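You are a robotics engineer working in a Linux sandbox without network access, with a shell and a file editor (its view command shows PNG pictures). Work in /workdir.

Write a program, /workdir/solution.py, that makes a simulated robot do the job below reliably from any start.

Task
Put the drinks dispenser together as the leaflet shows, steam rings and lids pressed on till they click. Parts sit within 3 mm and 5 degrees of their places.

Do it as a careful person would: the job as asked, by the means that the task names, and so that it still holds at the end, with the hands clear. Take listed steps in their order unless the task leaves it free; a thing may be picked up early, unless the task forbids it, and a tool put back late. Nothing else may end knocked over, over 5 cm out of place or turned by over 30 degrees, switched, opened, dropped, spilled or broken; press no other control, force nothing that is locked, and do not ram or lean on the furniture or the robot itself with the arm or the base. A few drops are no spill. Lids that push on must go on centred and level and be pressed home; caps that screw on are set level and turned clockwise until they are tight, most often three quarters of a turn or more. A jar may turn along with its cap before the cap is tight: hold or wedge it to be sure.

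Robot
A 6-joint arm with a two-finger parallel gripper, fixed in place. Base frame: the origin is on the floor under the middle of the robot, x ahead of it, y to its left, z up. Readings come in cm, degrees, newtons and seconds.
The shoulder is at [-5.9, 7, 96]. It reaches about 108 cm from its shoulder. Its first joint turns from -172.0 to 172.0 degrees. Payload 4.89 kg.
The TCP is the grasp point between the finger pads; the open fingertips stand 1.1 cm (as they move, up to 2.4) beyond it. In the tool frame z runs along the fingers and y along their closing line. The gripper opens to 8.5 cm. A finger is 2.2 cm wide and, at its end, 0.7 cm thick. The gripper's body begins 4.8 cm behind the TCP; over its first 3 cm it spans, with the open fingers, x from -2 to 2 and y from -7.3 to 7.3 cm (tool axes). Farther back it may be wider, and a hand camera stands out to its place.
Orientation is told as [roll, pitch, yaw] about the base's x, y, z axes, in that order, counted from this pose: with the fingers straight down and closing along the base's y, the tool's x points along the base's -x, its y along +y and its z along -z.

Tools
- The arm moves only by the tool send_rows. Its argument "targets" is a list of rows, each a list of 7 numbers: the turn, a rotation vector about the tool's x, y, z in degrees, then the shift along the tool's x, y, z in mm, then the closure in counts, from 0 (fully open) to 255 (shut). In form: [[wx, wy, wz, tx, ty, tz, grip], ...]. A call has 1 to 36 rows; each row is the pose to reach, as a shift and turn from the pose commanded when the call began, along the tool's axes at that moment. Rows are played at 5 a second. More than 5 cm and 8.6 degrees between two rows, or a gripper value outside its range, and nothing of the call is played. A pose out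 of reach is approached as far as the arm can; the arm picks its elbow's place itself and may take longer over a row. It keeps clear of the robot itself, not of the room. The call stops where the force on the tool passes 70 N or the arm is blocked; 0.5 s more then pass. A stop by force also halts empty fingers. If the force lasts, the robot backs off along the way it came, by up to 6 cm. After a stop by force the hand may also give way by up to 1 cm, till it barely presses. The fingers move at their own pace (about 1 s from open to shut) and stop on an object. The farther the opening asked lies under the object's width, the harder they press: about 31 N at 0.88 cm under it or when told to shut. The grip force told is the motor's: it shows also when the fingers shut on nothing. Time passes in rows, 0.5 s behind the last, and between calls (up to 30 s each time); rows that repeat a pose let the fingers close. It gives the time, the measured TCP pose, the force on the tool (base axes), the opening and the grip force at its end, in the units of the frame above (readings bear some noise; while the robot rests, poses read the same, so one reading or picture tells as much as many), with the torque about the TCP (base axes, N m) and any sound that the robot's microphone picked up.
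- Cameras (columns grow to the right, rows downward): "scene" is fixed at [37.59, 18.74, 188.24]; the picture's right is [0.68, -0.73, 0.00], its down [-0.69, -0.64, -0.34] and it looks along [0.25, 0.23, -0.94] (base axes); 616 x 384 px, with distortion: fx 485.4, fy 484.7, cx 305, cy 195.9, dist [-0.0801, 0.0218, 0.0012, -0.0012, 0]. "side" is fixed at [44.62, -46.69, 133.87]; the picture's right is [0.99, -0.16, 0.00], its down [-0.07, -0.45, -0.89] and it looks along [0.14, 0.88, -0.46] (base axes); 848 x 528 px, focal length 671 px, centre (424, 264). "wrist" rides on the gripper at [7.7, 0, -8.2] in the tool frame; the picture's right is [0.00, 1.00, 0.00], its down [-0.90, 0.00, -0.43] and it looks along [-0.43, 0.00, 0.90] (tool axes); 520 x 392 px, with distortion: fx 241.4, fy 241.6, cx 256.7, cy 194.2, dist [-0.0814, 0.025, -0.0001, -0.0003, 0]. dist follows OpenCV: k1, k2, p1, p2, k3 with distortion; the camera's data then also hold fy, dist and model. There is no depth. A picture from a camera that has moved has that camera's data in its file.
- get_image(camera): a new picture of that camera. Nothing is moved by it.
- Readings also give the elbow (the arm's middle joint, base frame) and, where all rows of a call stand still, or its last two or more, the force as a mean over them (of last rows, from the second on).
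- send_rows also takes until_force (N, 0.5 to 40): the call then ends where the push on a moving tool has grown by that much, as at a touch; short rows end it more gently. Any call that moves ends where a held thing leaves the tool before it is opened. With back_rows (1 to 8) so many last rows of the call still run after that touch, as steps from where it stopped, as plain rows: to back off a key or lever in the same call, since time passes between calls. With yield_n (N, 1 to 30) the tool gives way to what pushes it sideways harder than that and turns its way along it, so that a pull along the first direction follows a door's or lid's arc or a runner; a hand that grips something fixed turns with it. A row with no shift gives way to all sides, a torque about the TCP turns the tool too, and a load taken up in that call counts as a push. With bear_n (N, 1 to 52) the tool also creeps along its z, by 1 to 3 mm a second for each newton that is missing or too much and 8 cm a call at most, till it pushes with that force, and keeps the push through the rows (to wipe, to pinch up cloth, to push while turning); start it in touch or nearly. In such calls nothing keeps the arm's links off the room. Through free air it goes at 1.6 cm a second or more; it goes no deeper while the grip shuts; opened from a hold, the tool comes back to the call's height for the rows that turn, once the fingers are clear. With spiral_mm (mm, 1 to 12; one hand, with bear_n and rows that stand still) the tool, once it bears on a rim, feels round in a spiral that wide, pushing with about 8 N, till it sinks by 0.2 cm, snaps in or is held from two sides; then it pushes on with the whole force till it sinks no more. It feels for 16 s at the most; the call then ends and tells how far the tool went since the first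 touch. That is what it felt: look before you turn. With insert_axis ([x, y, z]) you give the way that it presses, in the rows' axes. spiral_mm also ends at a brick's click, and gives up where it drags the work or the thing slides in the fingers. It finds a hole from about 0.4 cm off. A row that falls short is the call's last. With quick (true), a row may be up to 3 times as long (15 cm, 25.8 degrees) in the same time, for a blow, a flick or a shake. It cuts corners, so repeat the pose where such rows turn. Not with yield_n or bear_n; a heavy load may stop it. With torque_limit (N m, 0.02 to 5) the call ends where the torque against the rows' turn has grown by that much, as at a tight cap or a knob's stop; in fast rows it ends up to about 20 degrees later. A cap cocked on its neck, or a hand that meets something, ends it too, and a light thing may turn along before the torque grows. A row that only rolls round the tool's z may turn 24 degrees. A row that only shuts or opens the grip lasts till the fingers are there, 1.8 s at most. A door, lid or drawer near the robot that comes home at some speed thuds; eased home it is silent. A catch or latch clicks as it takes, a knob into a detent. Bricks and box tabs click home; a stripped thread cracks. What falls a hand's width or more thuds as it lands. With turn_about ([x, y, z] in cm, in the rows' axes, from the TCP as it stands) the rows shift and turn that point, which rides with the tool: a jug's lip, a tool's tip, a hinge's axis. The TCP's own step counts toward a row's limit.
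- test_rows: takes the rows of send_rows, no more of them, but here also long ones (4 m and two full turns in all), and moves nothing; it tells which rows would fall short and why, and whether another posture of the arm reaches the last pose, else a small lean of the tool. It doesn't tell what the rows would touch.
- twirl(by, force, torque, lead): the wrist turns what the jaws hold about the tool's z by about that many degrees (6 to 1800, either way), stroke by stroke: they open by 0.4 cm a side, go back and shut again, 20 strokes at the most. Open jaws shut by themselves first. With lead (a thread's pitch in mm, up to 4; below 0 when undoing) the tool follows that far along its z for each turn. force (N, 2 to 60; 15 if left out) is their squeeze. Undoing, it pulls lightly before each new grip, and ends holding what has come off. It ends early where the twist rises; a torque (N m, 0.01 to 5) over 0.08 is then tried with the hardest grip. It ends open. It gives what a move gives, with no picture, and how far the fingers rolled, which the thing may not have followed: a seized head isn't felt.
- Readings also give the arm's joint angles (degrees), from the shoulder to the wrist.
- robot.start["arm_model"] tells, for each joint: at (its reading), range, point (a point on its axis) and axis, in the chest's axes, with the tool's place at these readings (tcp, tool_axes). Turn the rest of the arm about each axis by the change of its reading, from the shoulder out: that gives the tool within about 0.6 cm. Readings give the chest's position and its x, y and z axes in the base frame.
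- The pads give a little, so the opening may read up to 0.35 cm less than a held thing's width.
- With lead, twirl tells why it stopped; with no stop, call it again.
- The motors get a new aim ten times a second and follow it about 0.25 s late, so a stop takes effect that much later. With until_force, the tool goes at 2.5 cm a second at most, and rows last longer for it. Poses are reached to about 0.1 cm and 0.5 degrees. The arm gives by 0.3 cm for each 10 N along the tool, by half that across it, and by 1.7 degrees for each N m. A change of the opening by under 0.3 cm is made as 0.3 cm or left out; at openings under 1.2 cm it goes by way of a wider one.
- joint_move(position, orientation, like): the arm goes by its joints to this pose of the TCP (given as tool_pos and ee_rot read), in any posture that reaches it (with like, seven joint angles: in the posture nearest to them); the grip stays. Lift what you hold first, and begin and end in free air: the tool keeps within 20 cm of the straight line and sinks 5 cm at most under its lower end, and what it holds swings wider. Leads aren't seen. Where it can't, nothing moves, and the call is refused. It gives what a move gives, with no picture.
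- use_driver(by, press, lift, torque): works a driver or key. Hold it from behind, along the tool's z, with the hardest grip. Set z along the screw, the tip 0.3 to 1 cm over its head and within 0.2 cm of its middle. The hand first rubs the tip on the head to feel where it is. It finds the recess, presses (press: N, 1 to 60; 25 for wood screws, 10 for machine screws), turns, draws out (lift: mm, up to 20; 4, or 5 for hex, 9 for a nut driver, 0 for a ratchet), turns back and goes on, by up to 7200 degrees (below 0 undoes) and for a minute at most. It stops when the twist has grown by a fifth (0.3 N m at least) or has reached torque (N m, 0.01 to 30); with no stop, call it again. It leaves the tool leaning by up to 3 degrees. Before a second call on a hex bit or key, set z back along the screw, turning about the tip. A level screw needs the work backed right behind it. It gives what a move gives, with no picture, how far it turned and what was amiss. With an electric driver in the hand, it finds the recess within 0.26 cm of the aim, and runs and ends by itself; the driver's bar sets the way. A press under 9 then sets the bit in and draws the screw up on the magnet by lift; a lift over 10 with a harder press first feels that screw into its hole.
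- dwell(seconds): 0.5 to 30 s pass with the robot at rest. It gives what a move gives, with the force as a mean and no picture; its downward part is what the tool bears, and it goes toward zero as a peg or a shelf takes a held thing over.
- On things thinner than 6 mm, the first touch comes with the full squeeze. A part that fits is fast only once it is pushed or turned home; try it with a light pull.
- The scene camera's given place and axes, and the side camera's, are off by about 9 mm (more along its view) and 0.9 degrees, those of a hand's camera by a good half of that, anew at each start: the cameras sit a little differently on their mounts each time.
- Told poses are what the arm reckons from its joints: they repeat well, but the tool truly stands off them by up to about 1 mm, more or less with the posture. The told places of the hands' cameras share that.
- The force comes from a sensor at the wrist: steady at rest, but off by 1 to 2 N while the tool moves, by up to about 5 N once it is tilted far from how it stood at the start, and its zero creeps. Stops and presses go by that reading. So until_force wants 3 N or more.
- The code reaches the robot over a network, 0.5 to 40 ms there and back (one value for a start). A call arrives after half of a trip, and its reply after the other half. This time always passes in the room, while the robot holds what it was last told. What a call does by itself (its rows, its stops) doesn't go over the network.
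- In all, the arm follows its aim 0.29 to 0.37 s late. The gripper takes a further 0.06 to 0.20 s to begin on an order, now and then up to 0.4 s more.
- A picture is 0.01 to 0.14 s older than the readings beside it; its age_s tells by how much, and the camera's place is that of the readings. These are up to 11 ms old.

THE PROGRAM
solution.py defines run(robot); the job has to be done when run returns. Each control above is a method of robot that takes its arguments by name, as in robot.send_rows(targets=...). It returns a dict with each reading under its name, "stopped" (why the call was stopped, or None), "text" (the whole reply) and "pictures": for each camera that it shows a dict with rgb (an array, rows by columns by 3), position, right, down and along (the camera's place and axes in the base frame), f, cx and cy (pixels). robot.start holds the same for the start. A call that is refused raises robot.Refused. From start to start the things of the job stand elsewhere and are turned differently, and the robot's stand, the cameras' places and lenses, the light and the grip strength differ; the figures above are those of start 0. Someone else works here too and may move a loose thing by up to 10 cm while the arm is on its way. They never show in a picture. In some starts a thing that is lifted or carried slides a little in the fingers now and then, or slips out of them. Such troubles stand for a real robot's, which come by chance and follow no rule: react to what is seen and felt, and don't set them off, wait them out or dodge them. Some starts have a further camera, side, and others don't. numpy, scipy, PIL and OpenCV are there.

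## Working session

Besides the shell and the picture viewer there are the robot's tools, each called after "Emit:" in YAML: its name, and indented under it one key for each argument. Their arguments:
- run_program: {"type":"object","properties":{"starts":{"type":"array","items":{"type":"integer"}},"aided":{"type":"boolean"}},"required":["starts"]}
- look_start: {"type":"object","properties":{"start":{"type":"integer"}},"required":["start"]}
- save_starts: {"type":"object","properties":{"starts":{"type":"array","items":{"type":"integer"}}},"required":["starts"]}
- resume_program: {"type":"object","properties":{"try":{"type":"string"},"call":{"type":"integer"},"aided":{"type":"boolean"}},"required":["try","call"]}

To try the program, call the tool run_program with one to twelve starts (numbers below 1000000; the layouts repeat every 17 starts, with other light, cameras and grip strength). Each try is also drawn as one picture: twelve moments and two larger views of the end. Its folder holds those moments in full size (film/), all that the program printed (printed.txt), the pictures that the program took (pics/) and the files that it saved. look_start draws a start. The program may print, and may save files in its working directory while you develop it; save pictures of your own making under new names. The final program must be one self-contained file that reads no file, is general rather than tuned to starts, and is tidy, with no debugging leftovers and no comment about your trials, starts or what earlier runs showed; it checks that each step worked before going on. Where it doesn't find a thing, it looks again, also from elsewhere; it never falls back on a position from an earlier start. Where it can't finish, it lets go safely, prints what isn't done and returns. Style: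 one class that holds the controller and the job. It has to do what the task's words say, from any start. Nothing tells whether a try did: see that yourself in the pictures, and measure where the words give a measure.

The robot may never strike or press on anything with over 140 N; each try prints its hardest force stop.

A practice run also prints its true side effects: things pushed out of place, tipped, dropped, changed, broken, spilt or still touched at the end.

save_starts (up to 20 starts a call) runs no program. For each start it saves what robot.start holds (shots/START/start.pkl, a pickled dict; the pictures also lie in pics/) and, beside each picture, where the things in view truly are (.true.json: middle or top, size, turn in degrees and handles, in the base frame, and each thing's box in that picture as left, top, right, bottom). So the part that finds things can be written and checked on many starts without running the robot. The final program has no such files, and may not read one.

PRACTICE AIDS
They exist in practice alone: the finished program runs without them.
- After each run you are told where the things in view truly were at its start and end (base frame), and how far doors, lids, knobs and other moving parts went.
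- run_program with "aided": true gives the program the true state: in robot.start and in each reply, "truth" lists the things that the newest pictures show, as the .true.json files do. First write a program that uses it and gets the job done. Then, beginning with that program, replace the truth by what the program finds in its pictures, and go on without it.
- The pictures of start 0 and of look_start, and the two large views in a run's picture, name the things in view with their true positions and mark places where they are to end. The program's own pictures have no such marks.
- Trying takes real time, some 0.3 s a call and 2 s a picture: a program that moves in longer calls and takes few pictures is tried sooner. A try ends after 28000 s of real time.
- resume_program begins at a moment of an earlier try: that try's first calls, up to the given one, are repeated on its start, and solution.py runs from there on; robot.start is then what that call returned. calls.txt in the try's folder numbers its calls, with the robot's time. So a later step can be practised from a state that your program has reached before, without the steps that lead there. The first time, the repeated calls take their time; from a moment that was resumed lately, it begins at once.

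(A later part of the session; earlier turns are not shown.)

```bash
cd /workdir; cat src/e_job.py | sed -n 1,520p
```

```text
# ---------------------------------------------------------------- the controller and the job

SQUEEZE = 0.9
TOUCH, PRESSES = 5, (28, 38)
PERCHES = (SHELF_Z, TOP_Z + 0.3, FLOOR_Z + 1.5, TOP_Z + 3, TOP_Z + 7)
CONFIRMED = 0.42
PROUD = 0.2
RUBS = [(x, 0, 0) for x in (0, 0, 0.15, 0.3, 0.3, 0.15, 0, -0.15, -0.3, -0.3, -0.15, 0)]
WANTED = ([(CANISTER, colour, 1) for colour in FLAVOURS[::-1]] + [(LID, colour, 1) for colour in FLAVOURS[::-1]]
          + [(RING, "blue", 3), (NOZZLE, "red", 3), (PAN, "grey", 1), (GRID, "grey", 1), (FUNNEL, "white", 3),
             (STIRRER, "white", 3)])


def paced(path):
    """The rows for a fine path: as long as rows may be, easing in and out."""
    far, swing = gaps(path)
    travel = np.concatenate([[0], np.cumsum(np.maximum(far / 4.6, swing / 7.8))])
    ramp = np.arange(1, int(travel[-1] + 3.6))
    speeds = np.minimum(1, 0.4 * np.minimum(ramp, ramp[::-1]))
    stops = np.interp(np.cumsum(speeds) / speeds.sum() * travel[-1], travel, np.arange(len(path)))
    return [blend(path[i], path[i + 1], [stop - i])[0] for stop in stops for i in [min(int(stop), len(path) - 2)]]


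class Assembler:
    """Drives the arm, keeps a model of the table up to date and works through the leaflet.

    A step that goes amiss raises RuntimeError; the hand is then freed and the step is begun again.
    """

    def __init__(self, robot):
        self.robot = robot
        shoulder = np.add(robot.start["chest position"], robot.start["arm_model"]["point"][0])
        self.room = SimpleNamespace(shoulder=shoulder, table=SimpleNamespace(level=-np.inf), body=None, fixed=[], loose=[])
        self.correction, self.gains, self.blur = np.eye(4), None, None
        self.opening, self.held, self.flavours = FULL_OPENING, None, FLAVOURS
        self.seated, self.barred, self.clicked = [], [], False
        self.note(robot.start)
        self.aim = self.pose

    @property
    def things(self):
        return self.room.fixed + self.room.loose

    def covers(self, *left_out):
        """The things that may hide others."""
        return [thing for thing in without(self.things, *left_out) if thing.shape is not BOARD]

    # ------------------------------------------------------------ moving

    def note(self, reply):
        turned = Rotation.from_euler("xyz", reply["ee_rot"], degrees=True).as_matrix()
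        self.reply, self.pose, self.width = reply, frame(turned @ FINGERS_DOWN, reply["tool_pos"]), reply["gripper_width"]
        self.clicked |= any(row.startswith("heard") and ("snap" in row or "click" in row) for row in reply["text"].split("\n"))

    def play(self, poses, **options):
        """Sends tool poses as rows. Tells whether all of them were played."""
        closure, played = float(np.clip(255 * (1 - self.opening / FULL_OPENING), 0, 255)), True
        while played and len(poses):
            steps = untwist(inverse(self.aim) @ np.array(poses[:36]))
            count = 1 + int(np.cumprod(np.degrees(norm(np.diff(steps[:, 3:], axis=0))) < 8.5).sum())
            rows = [[*np.degrees(step[3:]).tolist(), *(10 * step[:3]).tolist(), closure] for step in steps[:count]]
            self.note(self.robot.send_rows(targets=rows, **options))
            played = not (self.reply["stopped"] or "out of reach" in self.reply["text"] or "bear_n" in options)
            self.aim, poses = poses[count - 1] if played else self.pose, poses[count:]
            if self.held and (self.width < self.opening + 0.3 or "left the tool" in self.reply["text"]):
                part, self.held = self.held, None
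                part.pose, part.flat, part.match = self.pose @ part.in_hand, False, 0
                raise RuntimeError("the part slipped out")
        return played

    def set_opening(self, opening):
        opening = min(opening, FULL_OPENING)
        if opening != self.opening:
            self.opening = opening
            self.play([self.aim] * 2)

    def steady(self):
        """Takes out what is left between the arm's aim and its pose."""
        far, swing = gaps(np.array([self.pose, self.aim]))
        if far[0] > 0.05 or swing[0] > 0.25:
            target, self.aim = self.aim, self.pose
            self.play([target] * 2)

    def slide(self, *poses, step=1.2):
        """Goes straight through the poses."""
        return self.play(line(self.aim, *poses, step=step)[1:])

    def feel(self, *poses, step=0.45, force=TOUCH):
        """Goes straight through the poses and stops at a touch. Gives how far short of the last one it ended."""
        self.play(line(self.aim, *poses, step=step)[1:], until_force=force)
        return norm(poses[-1][:3, 3] - self.pose[:3, 3])

    def travel(self, target, opening=None):
        """Goes by a free way to a pose in free air, and arrives with this opening."""
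        if opening is not None:
            self.set_opening(min(opening, self.opening))
        load = moved(self.held.in_hand, some(self.held.shape.rim, 150)) if self.held else ()
        legs = route(self.room, self.aim, target, self.width, without(self.things, self.held), load)
        if legs is None:
            raise RuntimeError("no free way")
        rows = [self.aim, *(pose for leg in legs for pose in paced(leg)), target, target]
        played = self.play(rows[1:])
        if played and norm(self.pose[:3, 3] - target[:3, 3]) > 0.5:
            self.steady()
        if not played or norm(self.pose[:3, 3] - target[:3, 3]) > 0.5:
            passed = np.argmin([norm(pose[:3, 3] - self.pose[:3, 3]) for pose in rows])
            self.slide(*rows[max(passed - 3, 0):max(passed, 1)][::-1])
            raise RuntimeError("stopped on the way")
        if opening is not None:
            self.set_opening(opening)

    # ------------------------------------------------------------ looking

    def picture(self):
        return self.robot.get_image(camera="wrist")["pictures"]["wrist"], self.width

    def develop(self, pictures):
        views = [make_view(picture, width, self.correction) for picture, width in pictures]
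        if self.gains is None:
            self.gains, self.blur = white_balance(views), excess_blur(views)
        for view in views:
            classify(view, self.gains)
            sharpen(view, self.blur)
        return views

    def snap(self):
        return self.develop([self.picture()])

    def pictures_from(self, poses):
        pictures = []
        for pose in poses:
            with suppress(RuntimeError, self.robot.Refused):
                self.travel(pose, None if self.held else FULL_OPENING)
                pictures.append(self.picture())
        return pictures

    def pictures_of(self, place, away, count):
        return self.pictures_from(viewpoints(self.room, self.aim, place, away, count, self.things))

    def watched_place(self):
        """Where the scene camera looks, a little under the shoulder's height."""
        scene = self.robot.start["pictures"]["scene"]
        eye, along = np.array(scene["position"]), np.array(scene["along"])
        return eye + along * (self.room.shoulder[2] - 20 - eye[2]) / along[2]

    def survey(self, turn_number):
        """Pictures from two arcs over the table; each turn takes them from other places."""
        ahead = self.watched_place() - self.room.shoulder
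        yaws = np.degrees(np.arctan2(ahead[1], ahead[0])) + np.linspace(-40, 40, 6) * (1, 1.2, 0.8)[turn_number % 3]
        poses = np.array([shift(self.room.shoulder + 11 * Z) @ turn(Z, yaw) @ shift(reach * X) @ turn(Z, roll) @ frame(FINGERS_DOWN)
                          for reach, arc in ((62, yaws), (82, yaws[::-1])) for yaw in arc
                          for roll in [(0, 70, -70)[turn_number % 3]]])
        return self.pictures_from(poses[reachable(posture(poses, self.room.shoulder))])

    def search_table(self, shape, colour, views, count, level=None):
        table = self.room.table
        return search(shape, colour, views, self.covers(), table, table.low, table.high, count, level)

    def map_table(self, body, views):
        """Notes the body, the table, and the leaflet on its stand."""
        room = self.room
        room.body, room.fixed, room.table = body, [body], find_table(views, body)
        room.fixed += self.search_table(LEAFLET, "paper", views, 1, room.table.level + 0.5)

    def take_stock(self):
        """Finds the body, sets the hand's camera right on it, and then finds all else."""
        room, pictures, centre = self.room, [], self.watched_place()
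        for turn_number in range(3):
            pictures += self.survey(turn_number)
            views = self.develop(pictures)
            body = find_body(views, centre - (65, 65, 0), centre + (65, 65, 25))
            if body and body.match > 0.4:
                break
        else:
            return False
        self.map_table(body, views)
        close = self.pictures_of(body.pose[:3, 3] + 13 * Z, 26, 7)
        for views in (close, close + pictures, close + pictures):
            views = self.develop(views)
            fitted, self.correction = calibrate(body, views, self.correction)
            body.pose = fitted.pose
        self.map_table(body, views)
        room.table.boards = find_boards(views, self.covers(), room.table)
        for turn_number in (1, 2, 3):
            for shape, colour, count in WANTED:
                count -= len(self.loose_parts(shape, colour))
                room.loose += self.search_table(shape, colour, views, count) if count else []
            sure = [part for part in room.loose if part.match > CONFIRMED]
            if turn_number == 3 or len(sure) == sum(count for _, _, count in WANTED):
                break
            room.loose = sure
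            views += self.develop(self.survey(turn_number))
        room.fixed += room.table.boards + find_holders(views, room.table.boards, self.covers())
        patches = moved(body.pose, np.array([lattice((x - 1, SEAT_Y - 1, TOP_Z), (x + 1, SEAT_Y + 1, TOP_Z), 1) for x in LANES]))
        shares = {colour: votes(views, patches, colour, []).mean(1) for colour in FLAVOURS}
        self.flavours = max(permutations(FLAVOURS), key=lambda order: sum(shares[c][i] for i, c in enumerate(order)))
        return True

    def loose_parts(self, shape, colour):
        return [part for part in self.room.loose if part.shape is shape and part.colour == colour]

    def refit(self, thing, views):
        """The thing as it shows in the views, near where it was thought to be."""
        others = self.covers(thing) + [put(board, shift(-0.25 * Z) @ board.pose) for board in self.room.table.boards]

        def fitted(*spread):
            return better(*(judge(fit(thing, views, others, springs(spread), reaches), views, others)
                            for reaches in ((2, 2, 1.5, 1.5), (8, 6, 4, 3, 2, 1.5, 1.5))), margin=0.02)

        if len(views) == 1:
            return fitted(1, 1, 0.005, 0.03, 0.03, 10) if thing.flat else fitted(0.3, 0.3, 0.08, 3, 3, 8)
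        seen = [fitted(1, 1, 0.005, 0.03, 0.03, 10)] if thing.flat else []
        if not seen or seen[0].match < SURE + 0.1:
            seen.append(settle(fitted(1, 1, 0.5, 8, 8, 15), views, others, self.room.table))
        return better(seen[0], seen[-1], margin=0.03)

    def place_body(self, pose):
        change = pose @ inverse(self.room.body.pose)
        self.room.body.pose = pose
        for part in self.seated:
            part.pose = change @ part.pose

    def refit_body(self, views):
        """Brings the body, and what is seated on it, up to date. Gives it as seen, judged by what shows best of it."""
        group = [self.room.body] + [part for part in self.seated if part.shape in (CANISTER, LID)]
        others = self.covers(*group)

        def fitted(spread, reaches):
            things = fit_together(group, views, others, springs(spread), reaches)
            return put(max((judge(t, views, others + without(things, t)) for t in things), key=lambda t: t.evidence), things[0].pose)

        seen = fitted((0.1, 0.1, 0.03, 0.03, 0.03, 0.3), (4, 3, 2, 1.5, 1.5))
        if seen.match < SURE:
            seen = better(seen, fitted((2, 2, 0.03, 0.03, 0.03, 6), (20, 14, 10, 7, 5, 3, 2, 1.5, 1.5)))
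        seen.found = seen.match > CONFIRMED or seen.evidence > 4
        if seen.found:
            self.place_body(seen.pose)
        return seen

    def locate_body(self, count=2):
        """Looks at the body from a safe distance. If it isn't there, searches round its place for it or for a canister on it.

        Gives the views in which it was found.
        """
        body, place, views = self.room.body, middle(self.room.body), []
        self.place_body(stood(body.pose, self.room.table.level))
        for away, more in ((32, count), (42, 5)):
            views += self.develop(self.pictures_of(place + 5 * Z, away, more))
            if views and self.refit_body(views).found:
                return views
        if not views:
            return views
        found = [find_body(views, place + (-30, -30, 5), place + (30, 30, 10))]
        found += [put(seen, seen.pose @ inverse(part.step.home)) for part in self.seated if part.shape is CANISTER
                  for seen in search(CANISTER, part.colour, views, [], self.room.table, place[:2] - 30, place[:2] + 30, 1, lowest(part))]
        best = max(filter(None, found), key=lambda thing: thing.match, default=None)
        if best and best.match > CONFIRMED:
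            self.place_body(stood(best.pose, self.room.table.level))
        return views if self.refit_body(views).found else []

    def adopt(self, thing, seen):
        thing.pose, thing.flat, thing.match = seen.pose, seen.flat, seen.match

    def hunt(self, shape, colour, views, things, low, high):
        """Such parts as may lie between two corners on the table, or else may have fallen onto the body."""
        table, around = self.room.table, moved(self.room.body.pose, corners(BODY.bounds))[:, :2]
        found = search(shape, colour, views, things, table, low, high, 1)
        for height in PERCHES:
            if all(thing.match < SURE for thing in found):
                found += search(shape, colour, views, things, table, around.min(0), around.max(0), 1, table.level + height)
        return found

    def follow_neighbours(self, part, views):
        """Brings the loose things round the part up to date; one that has left its place is sought nearby."""
        for other in without(self.room.loose, part):
            place = middle(other)
            if norm(place - middle(part)) > part.shape.radius + other.shape.radius + 10:
                continue
            seen = judge(put(other, other.pose), views, self.covers(other), 3)
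            if len(views) > 1 or seen.evidence < 0:
                seen = self.refit(other, views)
                if seen.evidence < -0.5:
                    other.match = 0
                    seen = max([seen] + search(other.shape, other.colour, views, self.covers(other), self.room.table,
                                               place[:2] - 13, place[:2] + 13, 1), key=lambda t: t.match)
                if seen.match > SURE:
                    self.adopt(other, seen)

    def locate(self, part):
        """Brings the part and its neighbours up to date; where it isn't found, looks farther afield."""
        room, place = self.room, middle(part)
        views = self.develop(self.pictures_of(place, 17 + 0.8 * part.shape.radius, 2))
        self.follow_neighbours(part, views)
        seen, others = self.refit(part, views) if views else judge(part, [], []), self.covers(part)
        level = support(room.table, place[None])[0] if lowest(part) < room.table.level + 1.8 else lowest(part)
        if seen.match < SURE + 0.08 or part.shape in (GRID, RING):
            seen = max(seen, recognise(part.shape, part.colour, views, others, room.table, place, level), key=lambda t: t.evidence)
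        if seen.match < CONFIRMED:
            views += self.develop(self.pictures_of(place, 30, 4))
            if not views:
                raise RuntimeError("no sight of the part")
            seen = max(seen, self.refit(part, views), key=lambda t: t.match)
        if seen.match < CONFIRMED:
            found = self.hunt(part.shape, part.colour, views, others, place[:2] - 20, place[:2] + 20)
            seen = better(seen, max(found, key=lambda t: t.match, default=seen))
        if seen.match < CONFIRMED - 0.06:
            room.loose = without(room.loose, part)
            raise RuntimeError("part not found")
        self.adopt(part, seen)

    def confirm(self, part):
        """Takes a close look at the part, unless it is small and surely stands upright, and another if it has moved."""
        if part.match < SURE or not part.flat or tilt(part) > 3 or part.shape in (PAN, GRID):
            place = middle(part)
            self.locate(part)
            if norm(middle(part) - place) > 3:
                self.locate(part)

    # ------------------------------------------------------------ handling

    def grasp(self, part, move):
        """Closes the fingers on the part, after a last look at it."""
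        self.travel(backing(part.pose @ move.grip)[-1], move.width + PICK_PLAY)
        self.steady()
        views = self.snap()
        if part is self.room.body:
            self.refit_body(views)
        else:
            seen, part.match = judge(self.refit(part, views), views, self.covers(part), by_colour=False), 0
            if seen.match < LIKELY or norm(middle(seen) - middle(part)) > 0.6:
                self.barred.append(part.pose @ move.grip)
                raise RuntimeError("the part isn't where it was")
            self.follow_neighbours(part, views)
            if len(in_the_way(self.room, rising(part.pose), move.grip, self.width - 0.3,
                              without(self.room.loose, part))) > len(move.blockers):
                raise RuntimeError("something has come in the way")
            part.pose = seen.pose
        way = backing(part.pose @ move.grip)
        if self.feel(way[-1] @ shift(0, 0, 0.5), way[0]) < 0.25:
            self.steady()
            self.set_opening(max(move.width - SQUEEZE, 0))
            if -0.45 < self.width - move.width < 0.3:
                self.held, self.clicked = part, False
                part.in_hand, part.taken = inverse(move.grip), way[0]
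                return
        self.barred.append(way[0])
        self.let_go(move.width + PICK_PLAY)
        raise RuntimeError("no hold on the part")

    def let_go(self, opening):
        """Opens the fingers and draws the hand back."""
        if self.held:
            self.held.pose, self.held = self.pose @ self.held.in_hand, None
        self.set_opening(opening)
        self.play([*line(self.aim, back := backing(self.aim)[-1], step=1.2)[1:], back])

    def sight_hold(self):
        """Measures in one picture how the held part sits in the fingers and where the body is. Gives that view."""
        self.steady()
        part, views, axes = self.held, self.snap(), self.pose[:3, :3]
        part.pose = self.pose @ part.in_hand

        def fitted(start, spread, reaches):
            return judge(fit(put(part, start), views, [], springs(spread, axes), reaches), views, [], by_colour=False)

        seen = fitted(part.pose, (0.08, 0.03, 0.04, 0.2, 0.4, 0.3), (4, 3, 2, 1.5, 1.5))
        if seen.match < SURE + 0.1:
            pivot = self.pose @ shift(0, 0, fingertip(self.width) - 0.6)
            starts = [shift(-drop * Z) @ pivot @ turn(Y, swing) @ inverse(pivot) @ part.pose
                      for drop in (0, 0.5, 1.3, 2.2) for swing in (0, -11, 11, -24, 24)]
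            slid = max((fitted(start, (0.5, 0.03, 0.5, 0.3, 8, 0.5), (14, 10, 7, 5, 3, 2, 1.5, 1.5)) for start in starts),
                       key=lambda thing: thing.match)
            seen = better(seen, slid) if slid.match > CONFIRMED else seen
        if seen.match > LIKELY:
            part.pose, part.in_hand = seen.pose, inverse(self.pose) @ seen.pose
        if self.refit_body(views).evidence < -2:
            raise RuntimeError("the body isn't where it was")
        return views

    def can_follow(self, way):
        """Whether the hand can go along these tool poses, with what it holds, and touch nothing."""
        poses = np.concatenate([line(*way, step=1.0), backing(way[-1])])
        return (np.isfinite(awkwardness(self.room, poses).max())
                and clearance(self.room, poses, self.width, without(self.things, self.held)).min() > -0.1)

    def set_down(self, way):
        """Lowers the held part by touch along tool poses, and lets it go."""
        if self.feel(way[-2]) < 0.3:
            self.feel(shift(-0.12 * Z) @ way[-1], step=0.15)
        self.let_go(self.width + PICK_PLAY)

    def park(self, way):
        """Sets the held part down at the end of its way."""
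        part = self.held
        self.travel(way[0] @ inverse(part.in_hand))
        self.sight_hold()
        if not self.can_follow(way @ inverse(part.in_hand)):
            raise RuntimeError("the part has turned in the fingers")
        self.set_down(way @ inverse(part.in_hand))
        part.pose, part.flat = way[-1], True

    def insert(self, step, move):
        """Leads the held part home, unless it has slid too far into the fingers for that. Tells whether it got there."""
        part, body = self.held, self.room.body
        self.travel(body.pose @ step.way[0] @ move.spin @ inverse(part.in_hand))
        for _ in range(3):
            views = self.sight_hold()
            way = body.pose @ self.seat_offset(step, views) @ step.way @ move.spin @ inverse(part.in_hand)
            deeper = middle(put(part, move.grip @ part.in_hand))[2] - part.shape.middle[2]
            if not self.can_follow(way) or step.press and deeper > 0.3:
                break
            if self.lead_in(step, way):
                return True
            self.slide(shift(max(way[1, 2, 3] - self.aim[2, 3], 0) * Z) @ self.aim, step=0.6)
            self.feel(way[0])
        return False

    def base_of(self, step):
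        """The seated part that takes the part of this step, if any."""
        return next((part for part in self.seated if part.shape is BASES.get(step.shape.name)
                     and norm(part.step.home[:2, 3] - step.home[:2, 3]) < 1), None)

    def seat_offset(self, step, views):
        """How the seated part that takes this one has used its play, in the body's frame."""
        base = self.base_of(step)
        if base is None:
            return np.eye(4)
        others = self.covers(base)
        seen = fit(base, views, others, springs((0.08, 0.08, 0.02, 0.1, 0.1, 1)), (4, 3, 2, 1.5, 1.5))
        if judge(seen, views, others).match > LIKELY:
            base.pose = seen.pose
        off = inverse(self.room.body.pose) @ base.pose
        return shift(*off[:2, 3], 0) @ turn(Z, 0 if base.shape.round else heading(off)) @ shift(*-step.home[:2, 3], 0)

    def lead_in(self, step, way):
        """Follows the tool's way by touch, feels round where the part catches, and presses those parts that click."""
        if self.feel(way[0], way[1]) > 0.3:
            return False
        self.steady()
        if step.shape is PAN:
            for aside in (0, 0.17, -0.17, 0.34, -0.34):
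                above, down, home = shift(aside * self.room.body.pose[:3, 0]) @ way[1:]
                if self.feel(above, down, step=0.15) < 0.25:
                    return self.feel(home, step=0.15) < 0.2
                self.slide(above)
            return False
        short = self.feel(shift(-0.1 * Z) @ way[-1], step=0.25 if step.shape is STIRRER else 0.15)
        slack = 0.45 if step.press or step.shape is GRID else 0.25
        if short < slack or step.shape is GRID:
            return short < slack
        self.play([self.aim] * 5, bear_n=8, spiral_mm=3, insert_axis=(-Z @ self.pose[:3, :3]).tolist())
        self.play([self.aim] * 3, bear_n=1)
        return self.feel(shift(*self.pose[:2, 3] - way[-1][:2, 3], -0.1) @ way[-1], step=0.15) < slack

    def press_on(self, part):
        """Presses on the part's top with both fingertips, harder if need be. Tells whether it has clicked."""
        tool, opening = self.pushing_pose(part, shift(0.6 * Z) @ part.pose[None].repeat(2, 0))
        touch, above = part.pose @ tool, shift(0.6 * Z) @ part.pose @ tool
        self.travel(backing(above)[-2], opening)
        self.steady()
        for force in PRESSES:
            if self.feel(above) < 0.3:
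                self.feel(shift(-2.2 * Z) @ touch, step=0.15, force=force)
                self.slide(above, step=0.6)
            if self.clicked:
                break
        self.slide(backing(above)[-1])
        return self.clicked

    def pushing_pose(self, part, way):
        """The handiest tool pose, in the part's frame, and the opening for pushing it along a way."""
        pushes = part.shape.pushes
        costs = grip_costs(self.room, pushes, way, 0, self.room.fixed, without(self.room.loose, part))
        if costs.min() > 20:
            raise RuntimeError("no room to push the part")
        costs += angle_between((way[-1] @ pushes.grips)[..., :3, 0], self.aim[:3, 0]) / 60
        kind, spin = np.unravel_index(costs.argmin(), costs.shape)
        return pushes.grips[kind, spin], pushes.widths[kind]

    def push_grid(self, grid, step):
        """Slides the grid back along the pan with the fingertips, steering it so that its ribs drop in.

        Then feels its height, and works it to and fro where it stands proud.
        """
        body = self.room.body
        way = np.array([body.pose @ step.home, shift(-1.2 * body.pose[:3, 1]) @ body.pose @ step.way[-1] @ shift(0, 0, -0.5)])
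        tool, opening = self.pushing_pose(grid, way)
        self.travel(backing(way[1] @ tool)[-2], opening)
        self.steady()
        views = self.snap()
        self.refit_body(views)
        home = body.pose @ self.seat_offset(step, views) @ step.home
        seen = self.refit(grid, views)
        x, y, _ = (inverse(home) @ (seen if seen.match > CONFIRMED else grid).pose)[:3, 3]
        start, *pushes, above, down = home @ frame(place=[(x, y - 1, 0), (x, y, 0), (0, 0.4 * y, 0.15), (0, 0.35, 0.3),
                                                          (0, 0.1, 1), (0, 0.4, 1), (0, 0.4, -0.4)]) @ tool
        grid.match = 0
        if self.feel(start) < 0.3:
            if self.feel(*pushes[:-1], step=0.15) < 0.6:
                self.slide(pushes[-1], above, step=0.3)
                self.feel(down, step=0.1)
                if (inverse(self.pose) @ home @ shift(0, -2.8, 0.92))[2, 3] - fingertip(opening) > PROUD:
                    self.play(frame(place=np.array(RUBS) @ home[:3, :3].T) @ self.aim, bear_n=4,
                              insert_axis=(-Z @ self.aim[:3, :3]).tolist())
                self.slide(above, step=0.3)
                start = above
            else:
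                self.slide(start)
            grid.pose = frame(grid.pose[:3, :3], home[:3, 3])
        self.slide(backing(start)[-1])

    def fetch(self, part, way=None):
        """Picks the part up for its way, after putting aside what blocks that. Gives the move that it was taken for."""
        for _ in range(5):
            move = choose_move(self.room, part, way, self.barred)
            if move is None:
                break
            if way is None or not move.blockers:
```

```bash
cd /workdir; cat src/e_job.py | sed -n 520,700p
```

```text
            if way is None or not move.blockers:
                self.grasp(part, move)
                self.slide(shift(4 * Z) @ self.aim, step=0.8)
                return move
            self.put_aside(move.blockers[0])
        part.match = 0
        raise RuntimeError("no grip on the part")

    def put_aside(self, part):
        self.confirm(part)
        self.park(self.fetch(part).way)

    def free_hand(self):
        """Sets down whatever is held: on a free place if there is a way to one, else where it was taken from."""
        part = self.held
        if part:
            single = SimpleNamespace(grips=(part.shape.spins @ inverse(part.in_hand))[None], widths=np.array([self.width]))
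            others = without(self.things, part)
            places = parking_places(self.room, part.shape, others, part.shape.rests)
            costs = np.array([grip_costs(self.room, single, rising(place), PICK_PLAY, others, [])[0] for place in places])
            way = rising(part.taken)
            if np.isfinite(costs.min(initial=np.inf)):
                place, spin = np.unravel_index(costs.argmin(), costs.shape)
                way = rising(places[place] @ single.grips[0, spin])
            self.travel(way[0])
            self.set_down(way)
            part.flat = False

    # ------------------------------------------------------------ the job

    def bring_body_in_reach(self, steps, lift):
        """Moves the body, just clear of the table or on it, where the arm couldn't work on it as it stands."""
        body = self.room.body
        move = body_move(self.room, steps)
        if move is None:
            return True
        for blocker in move.blockers:
            self.put_aside(blocker)
        self.grasp(body, move)
        start, end = np.array([body.pose, move.way[-1]]) @ move.grip
        self.slide(shift(lift * Z) @ start, step=0.2)
        self.slide(shift(lift * Z) @ end, step=0.5)
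        self.slide(end, step=0.15)
        self.let_go(move.width + PICK_PLAY)
        self.locate_body()
        return False

    def next_part(self, step):
        """The part that is to go in next: one that has been begun with, else the nearest. Searches if none is known."""
        room, found = self.room, []
        if not self.loose_parts(step.shape, step.colour):
            for turn_number in range(3):
                if all(part.match < CONFIRMED for part in found):
                    found += self.hunt(step.shape, step.colour, self.develop(self.survey(turn_number)), self.covers(),
                                       room.table.low, room.table.high)
            if not found:
                raise LookupError("the part is nowhere to be seen")
            room.loose.append(max(found, key=lambda part: part.match))
            room.loose[-1].match = 0
        home = (room.body.pose @ step.home)[:3, 3]
        return min(self.loose_parts(step.shape, step.colour), key=lambda part: norm(middle(part) - home) - 100 * (part.step is step))

    def is_home(self, part, step):
        """Whether the part sits in its place, or, if it is to be pressed on, lies ready for that."""
        off = inverse(self.room.body.pose @ step.home) @ part.pose
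        swing = angle_between(off[:3, 2], Z)
        if not part.shape.round:
            swing = max(swing, angle_between(off[:3, 0], part.shape.spins[:, :3, 0]).min())
        apart = moved(off, part.shape.middle[None])[0] - part.shape.middle
        apart[2] -= np.clip(apart[2], 0, 0.25 * step.press)
        return norm(apart) < 0.28 and swing < 4

    def lies_on_pan(self, grid, step):
        off = inverse(self.room.body.pose @ step.home) @ grid.pose
        return grid.shape is GRID and abs(off[0, 0]) > 0.98 and (abs(off[:3, 3] - (0, -2, 0.3)) < (1, 2.5, 0.8)).all()

    def check_seat(self, part, step):
        """Looks where the part has come to lie, and from more sides if that isn't plainly its place."""
        views = self.snap()
        for more in (0, 3):
            views += self.develop(self.pictures_of(middle(part), 22, more)) if more else []
            self.refit_body(views)
            seen = self.refit(part, views)
            if seen.match > LIKELY and self.is_home(seen, step):
                return self.adopt(part, seen)
        self.locate(part)

    def work_on(self, step):
        """One move toward the end of a step."""
        self.free_hand()
        room, part = self.room, self.next_part(step)
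        self.confirm(part)
        part.step = step
        if not self.is_home(part, step):
            part.clicked = False
            if not self.lies_on_pan(part, step):
                move = self.fetch(part, room.body.pose @ step.way)
                if not move.final:
                    return self.park(move.way)
                if not self.insert(step, move):
                    raise RuntimeError("the part didn't go in")
                self.let_go(move.width + RELEASE_PLAY)
                part.flat = False
                if step.shape is not GRID:
                    part.pose = room.body.pose @ step.home @ move.spin
            if step.shape is GRID:
                self.push_grid(part, step)
            self.check_seat(part, step)
        if step.press and self.is_home(part, step):
            part.clicked |= self.press_on(part)
            self.clicked = False
            if not part.clicked:
                self.locate(part)
        if self.is_home(part, step):
            room.loose, room.fixed, self.seated = without(room.loose, part), room.fixed + [part], self.seated + [part]

    def look_over(self):
        """Looks at the whole dispenser, from the top down. Parts that have left their places count as loose again."""
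        room, views = self.room, self.locate_body(4 if self.seated else 2)
        for part in self.seated[::-1] if views else ():
            if not any(self.base_of(other.step) is part for other in self.seated):
                part.flat = False
                here, there = (judge(t, views, self.covers(part), 3) for t in (put(part, part.pose), self.refit(part, views)))
                if here.evidence < -0.6 or there.match > max(SURE, here.match + 0.15) and norm(middle(there) - middle(here)) > 0.5:
                    part.match = 0
                    room.loose, room.fixed, self.seated = room.loose + [part], without(room.fixed, part), without(self.seated, part)

    def open_steps(self, steps):
        return [step for step in steps if not any(part.step is step for part in self.seated)]

    def advance(self, steps):
        """Works on the first open step, or looks the work over if there is none. Tells whether all is done."""
        if self.open_steps(steps):
            self.work_on(self.open_steps(steps)[0])
            return False
        self.look_over()
        return not self.open_steps(steps)

    def persist(self, work, tries):
        """Repeats the work until it is done, or until so many tries have seated no further part."""
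        most, left = len(self.seated), tries
        while left:
            try:
                if work():
                    return
            except (RuntimeError, self.robot.Refused):
                for remedy in [self.locate_body] * bool(self.held) + [self.free_hand, self.look_over]:
                    with suppress(RuntimeError, self.robot.Refused):
                        remedy()
            except LookupError:
                return
            most, left = max(most, len(self.seated)), tries if len(self.seated) > most else left - 1

    def assemble(self):
        """Does the job. Gives the names of what isn't done."""
        if not self.take_stock():
            return ["everything, as the dispenser's body wasn't found"]
        steps = leaflet_steps(self.flavours)
        for lift in (1.1, 0):
            self.persist(partial(self.bring_body_in_reach, steps, lift), 4)
        self.persist(partial(self.advance, steps), 16)
        return ([f"{step.colour} {step.shape.name}" for step in self.open_steps(steps)]
                + [f"the click of a {part.shape.name}" for part in self.seated if part.step.press and not part.clicked])

    def finish(self):
        """Leaves the hand empty, open and well above the work."""
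        with suppress(RuntimeError, self.robot.Refused):
            self.free_hand()
        with suppress(RuntimeError, self.robot.Refused):
            if self.held:
                self.feel(shift((self.room.table.level - self.aim[2, 3]) * Z) @ self.aim)
                self.let_go(self.width + PICK_PLAY)
            q = posture(self.pose, self.room.shoulder)
            self.travel(arm_frames(np.array([q[0], 50, 38, 0, np.pi / 2, q[5]]), self.room.shoulder)[0], FULL_OPENING)


def run(robot):
    assembler = Assembler(robot)
    left = assembler.assemble()
    assembler.finish()
    print("Not done: " + ", ".join(left) if left else "The dispenser is assembled.")
```

```bash
cd /workdir; cat src/b_shapes.py
```

```text
# ---------------------------------------------------------------- solid models

def block(x, y, z):
    """A box from three ranges; a single number stands for plus and minus that much."""
    return np.array([(-a, a) if np.isscalar(a) else sorted(a) for a in (x, y, z)], float).T


def corners(box):
    return np.array(list(product(*box.T)))


def lattice(low, high, step):
    axes = [(a + b) / 2 + step * (np.arange(n) - (n - 1) / 2)
            for a, b in zip(low, high) for n in [int((b - a) / step + 1e-6) + 1]]
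    return np.stack(np.meshgrid(*axes, indexing="ij"), -1).reshape(-1, len(axes))


def box_distance(boxes, points):
    beyond = abs(points[..., None, :] - boxes.mean(-2)) - np.ptp(boxes, axis=-2) / 2
    return norm(np.maximum(beyond, 0)) + np.minimum(beyond.max(-1), 0)


def distance(shape, points):
    """Signed distance of points (n x 3, in the shape's frame) from its surface."""
    found = box_distance(shape.boxes, points).min(1, initial=np.inf)
    if len(shape.profile):
        start, side = shape.profile, np.roll(shape.profile, -1, 0) - shape.profile
        flat = np.stack([norm(points[:, :2]), points[:, 2]], -1)[:, None] - start
        share = np.clip((flat * side).sum(-1) / (side * side).sum(-1), 0, 1)
        level = flat[..., 1] / np.where(side[:, 1] == 0, 1e-12, side[:, 1])
        crossed = ((flat[..., 1] < 0) != (flat[..., 1] < side[:, 1])) & (flat[..., 0] < level * side[:, 0])
        found = np.minimum(found, norm(flat - share[..., None] * side).min(1) * (1 - 2 * (crossed.sum(1) % 2)))
    return found


def pierces(boxes, eye, rays):
    """Which boxes each ray meets between the eye and its end."""
    near, far = 0, 1
    for axis in range(3):
        a, b = (boxes[:, :, axis].T - eye[axis])[:, None] / (rays[:, axis, None] + 1e-12)
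        near, far = np.maximum(near, np.minimum(a, b)), np.minimum(far, np.maximum(a, b))
    return near < far


def blocks(shape, eye, rays):
    """Whether the shape lies on each ray, between the eye and the ray's end."""
    met = pierces(shape.bounds[None], eye, rays)[:, 0]
    if not met.any():
        return met
    rays = rays[met]
    hit = pierces(shape.boxes, eye, rays).any(1)
    if len(shape.profile):
        (r0, z0), (dr, dz) = shape.profile.T, (np.roll(shape.profile, -1, 0) - shape.profile).T
        dz = np.where(dz == 0, 1e-3, dz)
        radius, growth = dz * r0 + dr * (eye[2] - z0), dr * rays[:, 2:]
        a = dz ** 2 * (rays[:, :2] ** 2).sum(1)[:, None] - growth ** 2
        b = dz ** 2 * (rays[:, :2] @ eye[:2])[:, None] - radius * growth
        square = b * b - a * (dz ** 2 * (eye[:2] @ eye[:2]) - radius ** 2)
        for sign in (-1, 1):
            at = (sign * np.sqrt(np.maximum(square, 0)) - b) / np.where(a == 0, 1e-12, a)
            share = (eye[2] + at * rays[:, 2:] - z0) / dz
            hit |= ((square > 0) & (at > 0) & (at < 1) & (share >= 0) & (share <= 1)).any(1)
    met[met] = hit
    return met


def along_line(start, end, step):
    count = int(norm(end - start) / step) + 1
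    points = start + (np.arange(count) + 0.5)[:, None] / count * (end - start)
    return np.stack([points, np.tile(unit(end - start), (count, 1))], 1)


def along_circle(centre, radius, step):
    angles = np.linspace(0, 360, 4 * int(1.5 * radius / step + 2), endpoint=False)
    return np.stack([centre + radius * bearing(angles), bearing(angles + 90)], 1)


def along_box(box, step):
    ends = corners(box)
    return np.concatenate([along_line(a, b, step) for a in ends for b in ends
                           if (b > a).sum() == 1 and (b >= a).all()])


def some(points, count):
    return points[np.random.default_rng(0).permutation(len(points))[:count]]


def solid(name, boxes=(), profile=(), marks=(), step=0.35, rests=(), leans=(), alike=()):
    """A model from boxes and a (radius, height) profile round the z axis.

    Marks are further edges on its faces. Rests and leans are the turns from upright (axis, degrees) in which it
    may lie on the flat or be propped up. Alike are the moves after which it looks nearly the same.
    It holds its edges (points with their directions), points on its skin and the corners of its convex pieces.
    """
    shape = SimpleNamespace(name=name, boxes=np.reshape(boxes, (-1, 2, 3)), profile=np.reshape(profile, (-1, 2)),
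                            step=step, rests=[np.eye(4)] + [turn(*tip) for tip in rests], alike=[np.eye(4), *alike])
    shape.tips = shape.rests + [turn(*tip) for tip in leans]
    shape.round = len(shape.profile) > 0 and shape.profile[:, 0].max() > 1
    edges = [along_circle(z * Z, r, step) for r, z in shape.profile if r > 0]
    for box in shape.boxes:
        points, ways = along_box(box, step).swapaxes(0, 1)
        across, up = np.roll(ways, 1, 1), np.roll(ways, 2, 1)
        filled = sum(distance(shape, points + 0.03 * (a * across + b * up)) < 0 for a in (-1, 1) for b in (-1, 1))
        edges.append(np.stack([points, ways], 1)[filled % 2 == 1])
    shape.rim = np.concatenate([np.concatenate(edges)[:, 0]] + [corners(box) for box in shape.boxes])
    shape.edges = np.concatenate(edges + list(marks))
    shape.bounds = np.array([shape.rim.min(0), shape.rim.max(0)])
    shape.middle, shape.radius = shape.bounds.mean(0), norm(shape.rim - shape.bounds.mean(0)).max()
    skin = [along_circle(z * Z, r, 2 * step)[:, 0] for ends in zip(shape.profile, np.roll(shape.profile, -1, 0))
            for r, z in along_line(*ends, 2 * step)[:, 0] if r > 0]
    for (low, high), axis in product(shape.boxes, np.eye(3, dtype=bool)):
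        inner = lattice(low, np.maximum(low, high - step), 2 * step) + np.minimum(step, high - low) / 2
        skin += [np.unique(np.where(axis, side, inner), axis=0) for side in (low, high)]
    skin = np.concatenate(skin)
    shape.skin = skin[distance(shape, skin) > -0.01]
    ring = bearing(np.arange(0, 360, 30))
    shape.pieces = [corners(box) for box in shape.boxes] + [
        np.concatenate([r0 * ring + z0 * Z, r1 * ring + z1 * Z])
        for (r0, z0), (r1, z1) in zip(shape.profile, shape.profile[1:]) if z1 > z0]
    return shape


PITCH = 7.8
HOLE_Y, SEAT_Y, BAY_Y = -4.5, 3.9, -5.03
FLOOR_Z, SHELF_Z, TOP_Z, RAIL_Z = 1.2, 11.7, 15.0, 15.75
LANES = (-PITCH, 0.0, PITCH)
SIDES = (-1, 1)
LEANS = [(X, a) for a in (25, 50, 130, 155)]

BODY = solid(
    "body", step=0.7,
    boxes=[block(11.92, (-0.7, 8.25), (0, TOP_Z)), block(12, (-8.2, -0.7), (0, FLOOR_Z)),
           block(12, (-7.9, -0.7), (10.5, SHELF_Z)), block(10.15, (-2.1, -0.7), (FLOOR_Z, 2.1))]
    + [block((10.15 * s, 10.95 * s), (-8.2, -0.7), (FLOOR_Z, 2.1)) for s in SIDES]
    + [block((x + 2.78 * s, x + 3.18 * s), (SEAT_Y - 3, SEAT_Y + 3), (TOP_Z, RAIL_Z)) for x in LANES for s in SIDES]
    + [block((x - 2.2, x + 2.2), (SEAT_Y + 3.68 * s, SEAT_Y + 4.08 * s), (TOP_Z, RAIL_Z)) for x in LANES for s in SIDES],
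    marks=[along_circle(np.array([x, HOLE_Y, SHELF_Z]), 0.95, 0.25) for x in LANES]
    + [along_box(block((x - 1.8, x + 1.8), (SEAT_Y - 1.4, SEAT_Y + 1.4), (15.02, 15.02)), 0.7) for x in LANES])
PAN = solid(
    "drip pan", step=0.5,
    boxes=[block(9.96, 2.77, (0, 0.3)), block(1.73, (-7.16, -2.77), (0.22, 1.22))]
    + [block(9.96, (2.54 * s, 2.77 * s), (0, 1.4)) for s in SIDES]
    + [block((9.74 * s, 9.96 * s), 2.77, (0, 1.4)) for s in SIDES])
GRID = solid(
    "drip grid", step=0.5, alike=[shift(0, y, 0) for y in (-2, -1, 1, 2)],
    boxes=[block(10, (y - 0.27, y + 0.27), (0.54, 1.08)) for y in np.arange(-2.5, 3)]
    + [block((x - 0.28, x + 0.28), 2.35, (0, 0.54)) for x in (-9.28, 0, 9.28)])
NOZZLE = solid(
    "nozzle", step=0.25, rests=[(X, 76), (X, 180)], leans=LEANS + [(X, 100)],
    profile=[(0.39, 0), (0.84, 0.12), (0.85, 2.2), (1.39, 2.26), (1.39, 3.13), (0.39, 3.2)])
FUNNEL = solid(
    "funnel", rests=[(X, 71.6), (X, 180)], leans=LEANS + [(X, 100)],
    profile=[(1.5, 0), (1.8, 0), (1.8, 1.3), (2.6, 2.4), (2.6, 3.4), (2.3, 3.4), (2.3, 2.4), (1.5, 1.3), (0.5, 1.3),
             (0.5, 1.0), (1.5, 1.0)])
RING = solid(
    "steam ring", rests=[(X, 90), (X, 180)], leans=LEANS, alike=[shift(0, 0, 1.97) @ turn(X, 180)],
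    profile=[(1.92, 0), (2.22, 0), (2.22, 0.6), (2.6, 0.64), (2.6, 1.33), (1.31, 1.38), (1.31, 0.6), (1.92, 0.6)])
CANISTER = solid(
    "canister", step=0.45, rests=[(Y, 90), (Y, -90), (X, -90), (X, 180)], leans=[(X, 125), (X, 15)],
    boxes=[block(2.66, 3.56, (0, 0.3)), block(0.88, (-9.16, -3.56), (1.72, 2.65))]
    + [block(2.66, (3.35 * s, 3.56 * s), (0, 6.6)) for s in SIDES]
    + [block((2.45 * s, 2.66 * s), 3.56, (0, 6.6)) for s in SIDES],
    profile=[(0, 0.3), (0.24, 0.3), (0.24, 1.72), (0, 1.72)])
STIRRER = solid(
    "stirrer", step=0.3, rests=[(X, 90), (X, 103)], leans=LEANS + [(X, 70)], alike=turn(Z, (30, 60)),
    boxes=[block((0.6 * s, 1.9 * s), 0.14, (0.4, 2.35)) for s in SIDES]
    + [block(0.14, (0.6 * s, 1.9 * s), (0.4, 2.35)) for s in SIDES],
    profile=[(0.35, 0), (1.9, 0), (1.9, 0.4), (0.7, 0.4), (0.7, 5.57), (0, 5.7), (0, 1.6), (0.35, 1.6)])
LID = solid(
    "lid", rests=[(X, 180), (Y, 152), (Y, -152)], leans=[(X, 20), (Y, 20), (X, 80), (Y, 80)],
    boxes=[block(2.28, 3.2, (0, 0.63)), block(2.66, 3.57, (0.63, 1.38)), block(0.45, 1.75, (1.38, 2.57))])
HOLDER = solid("holder", profile=[(0.96, 0), (1.65, 0), (1.65, 1.15), (0.96, 1.15)])
HOLDER_PLACES = ((-11, 6.8, 1), (-5.8, 6.8, 1), (8, 6.8, 1))
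BOARD = solid("board", step=1.0, boxes=[block(14, 16.5, (0, 1))])
LEAFLET = solid("leaflet", step=1.5, boxes=[block(21, (0, 30), (0, 0.1))])
LEAFLET.tips = [turn(X, 60)]
```

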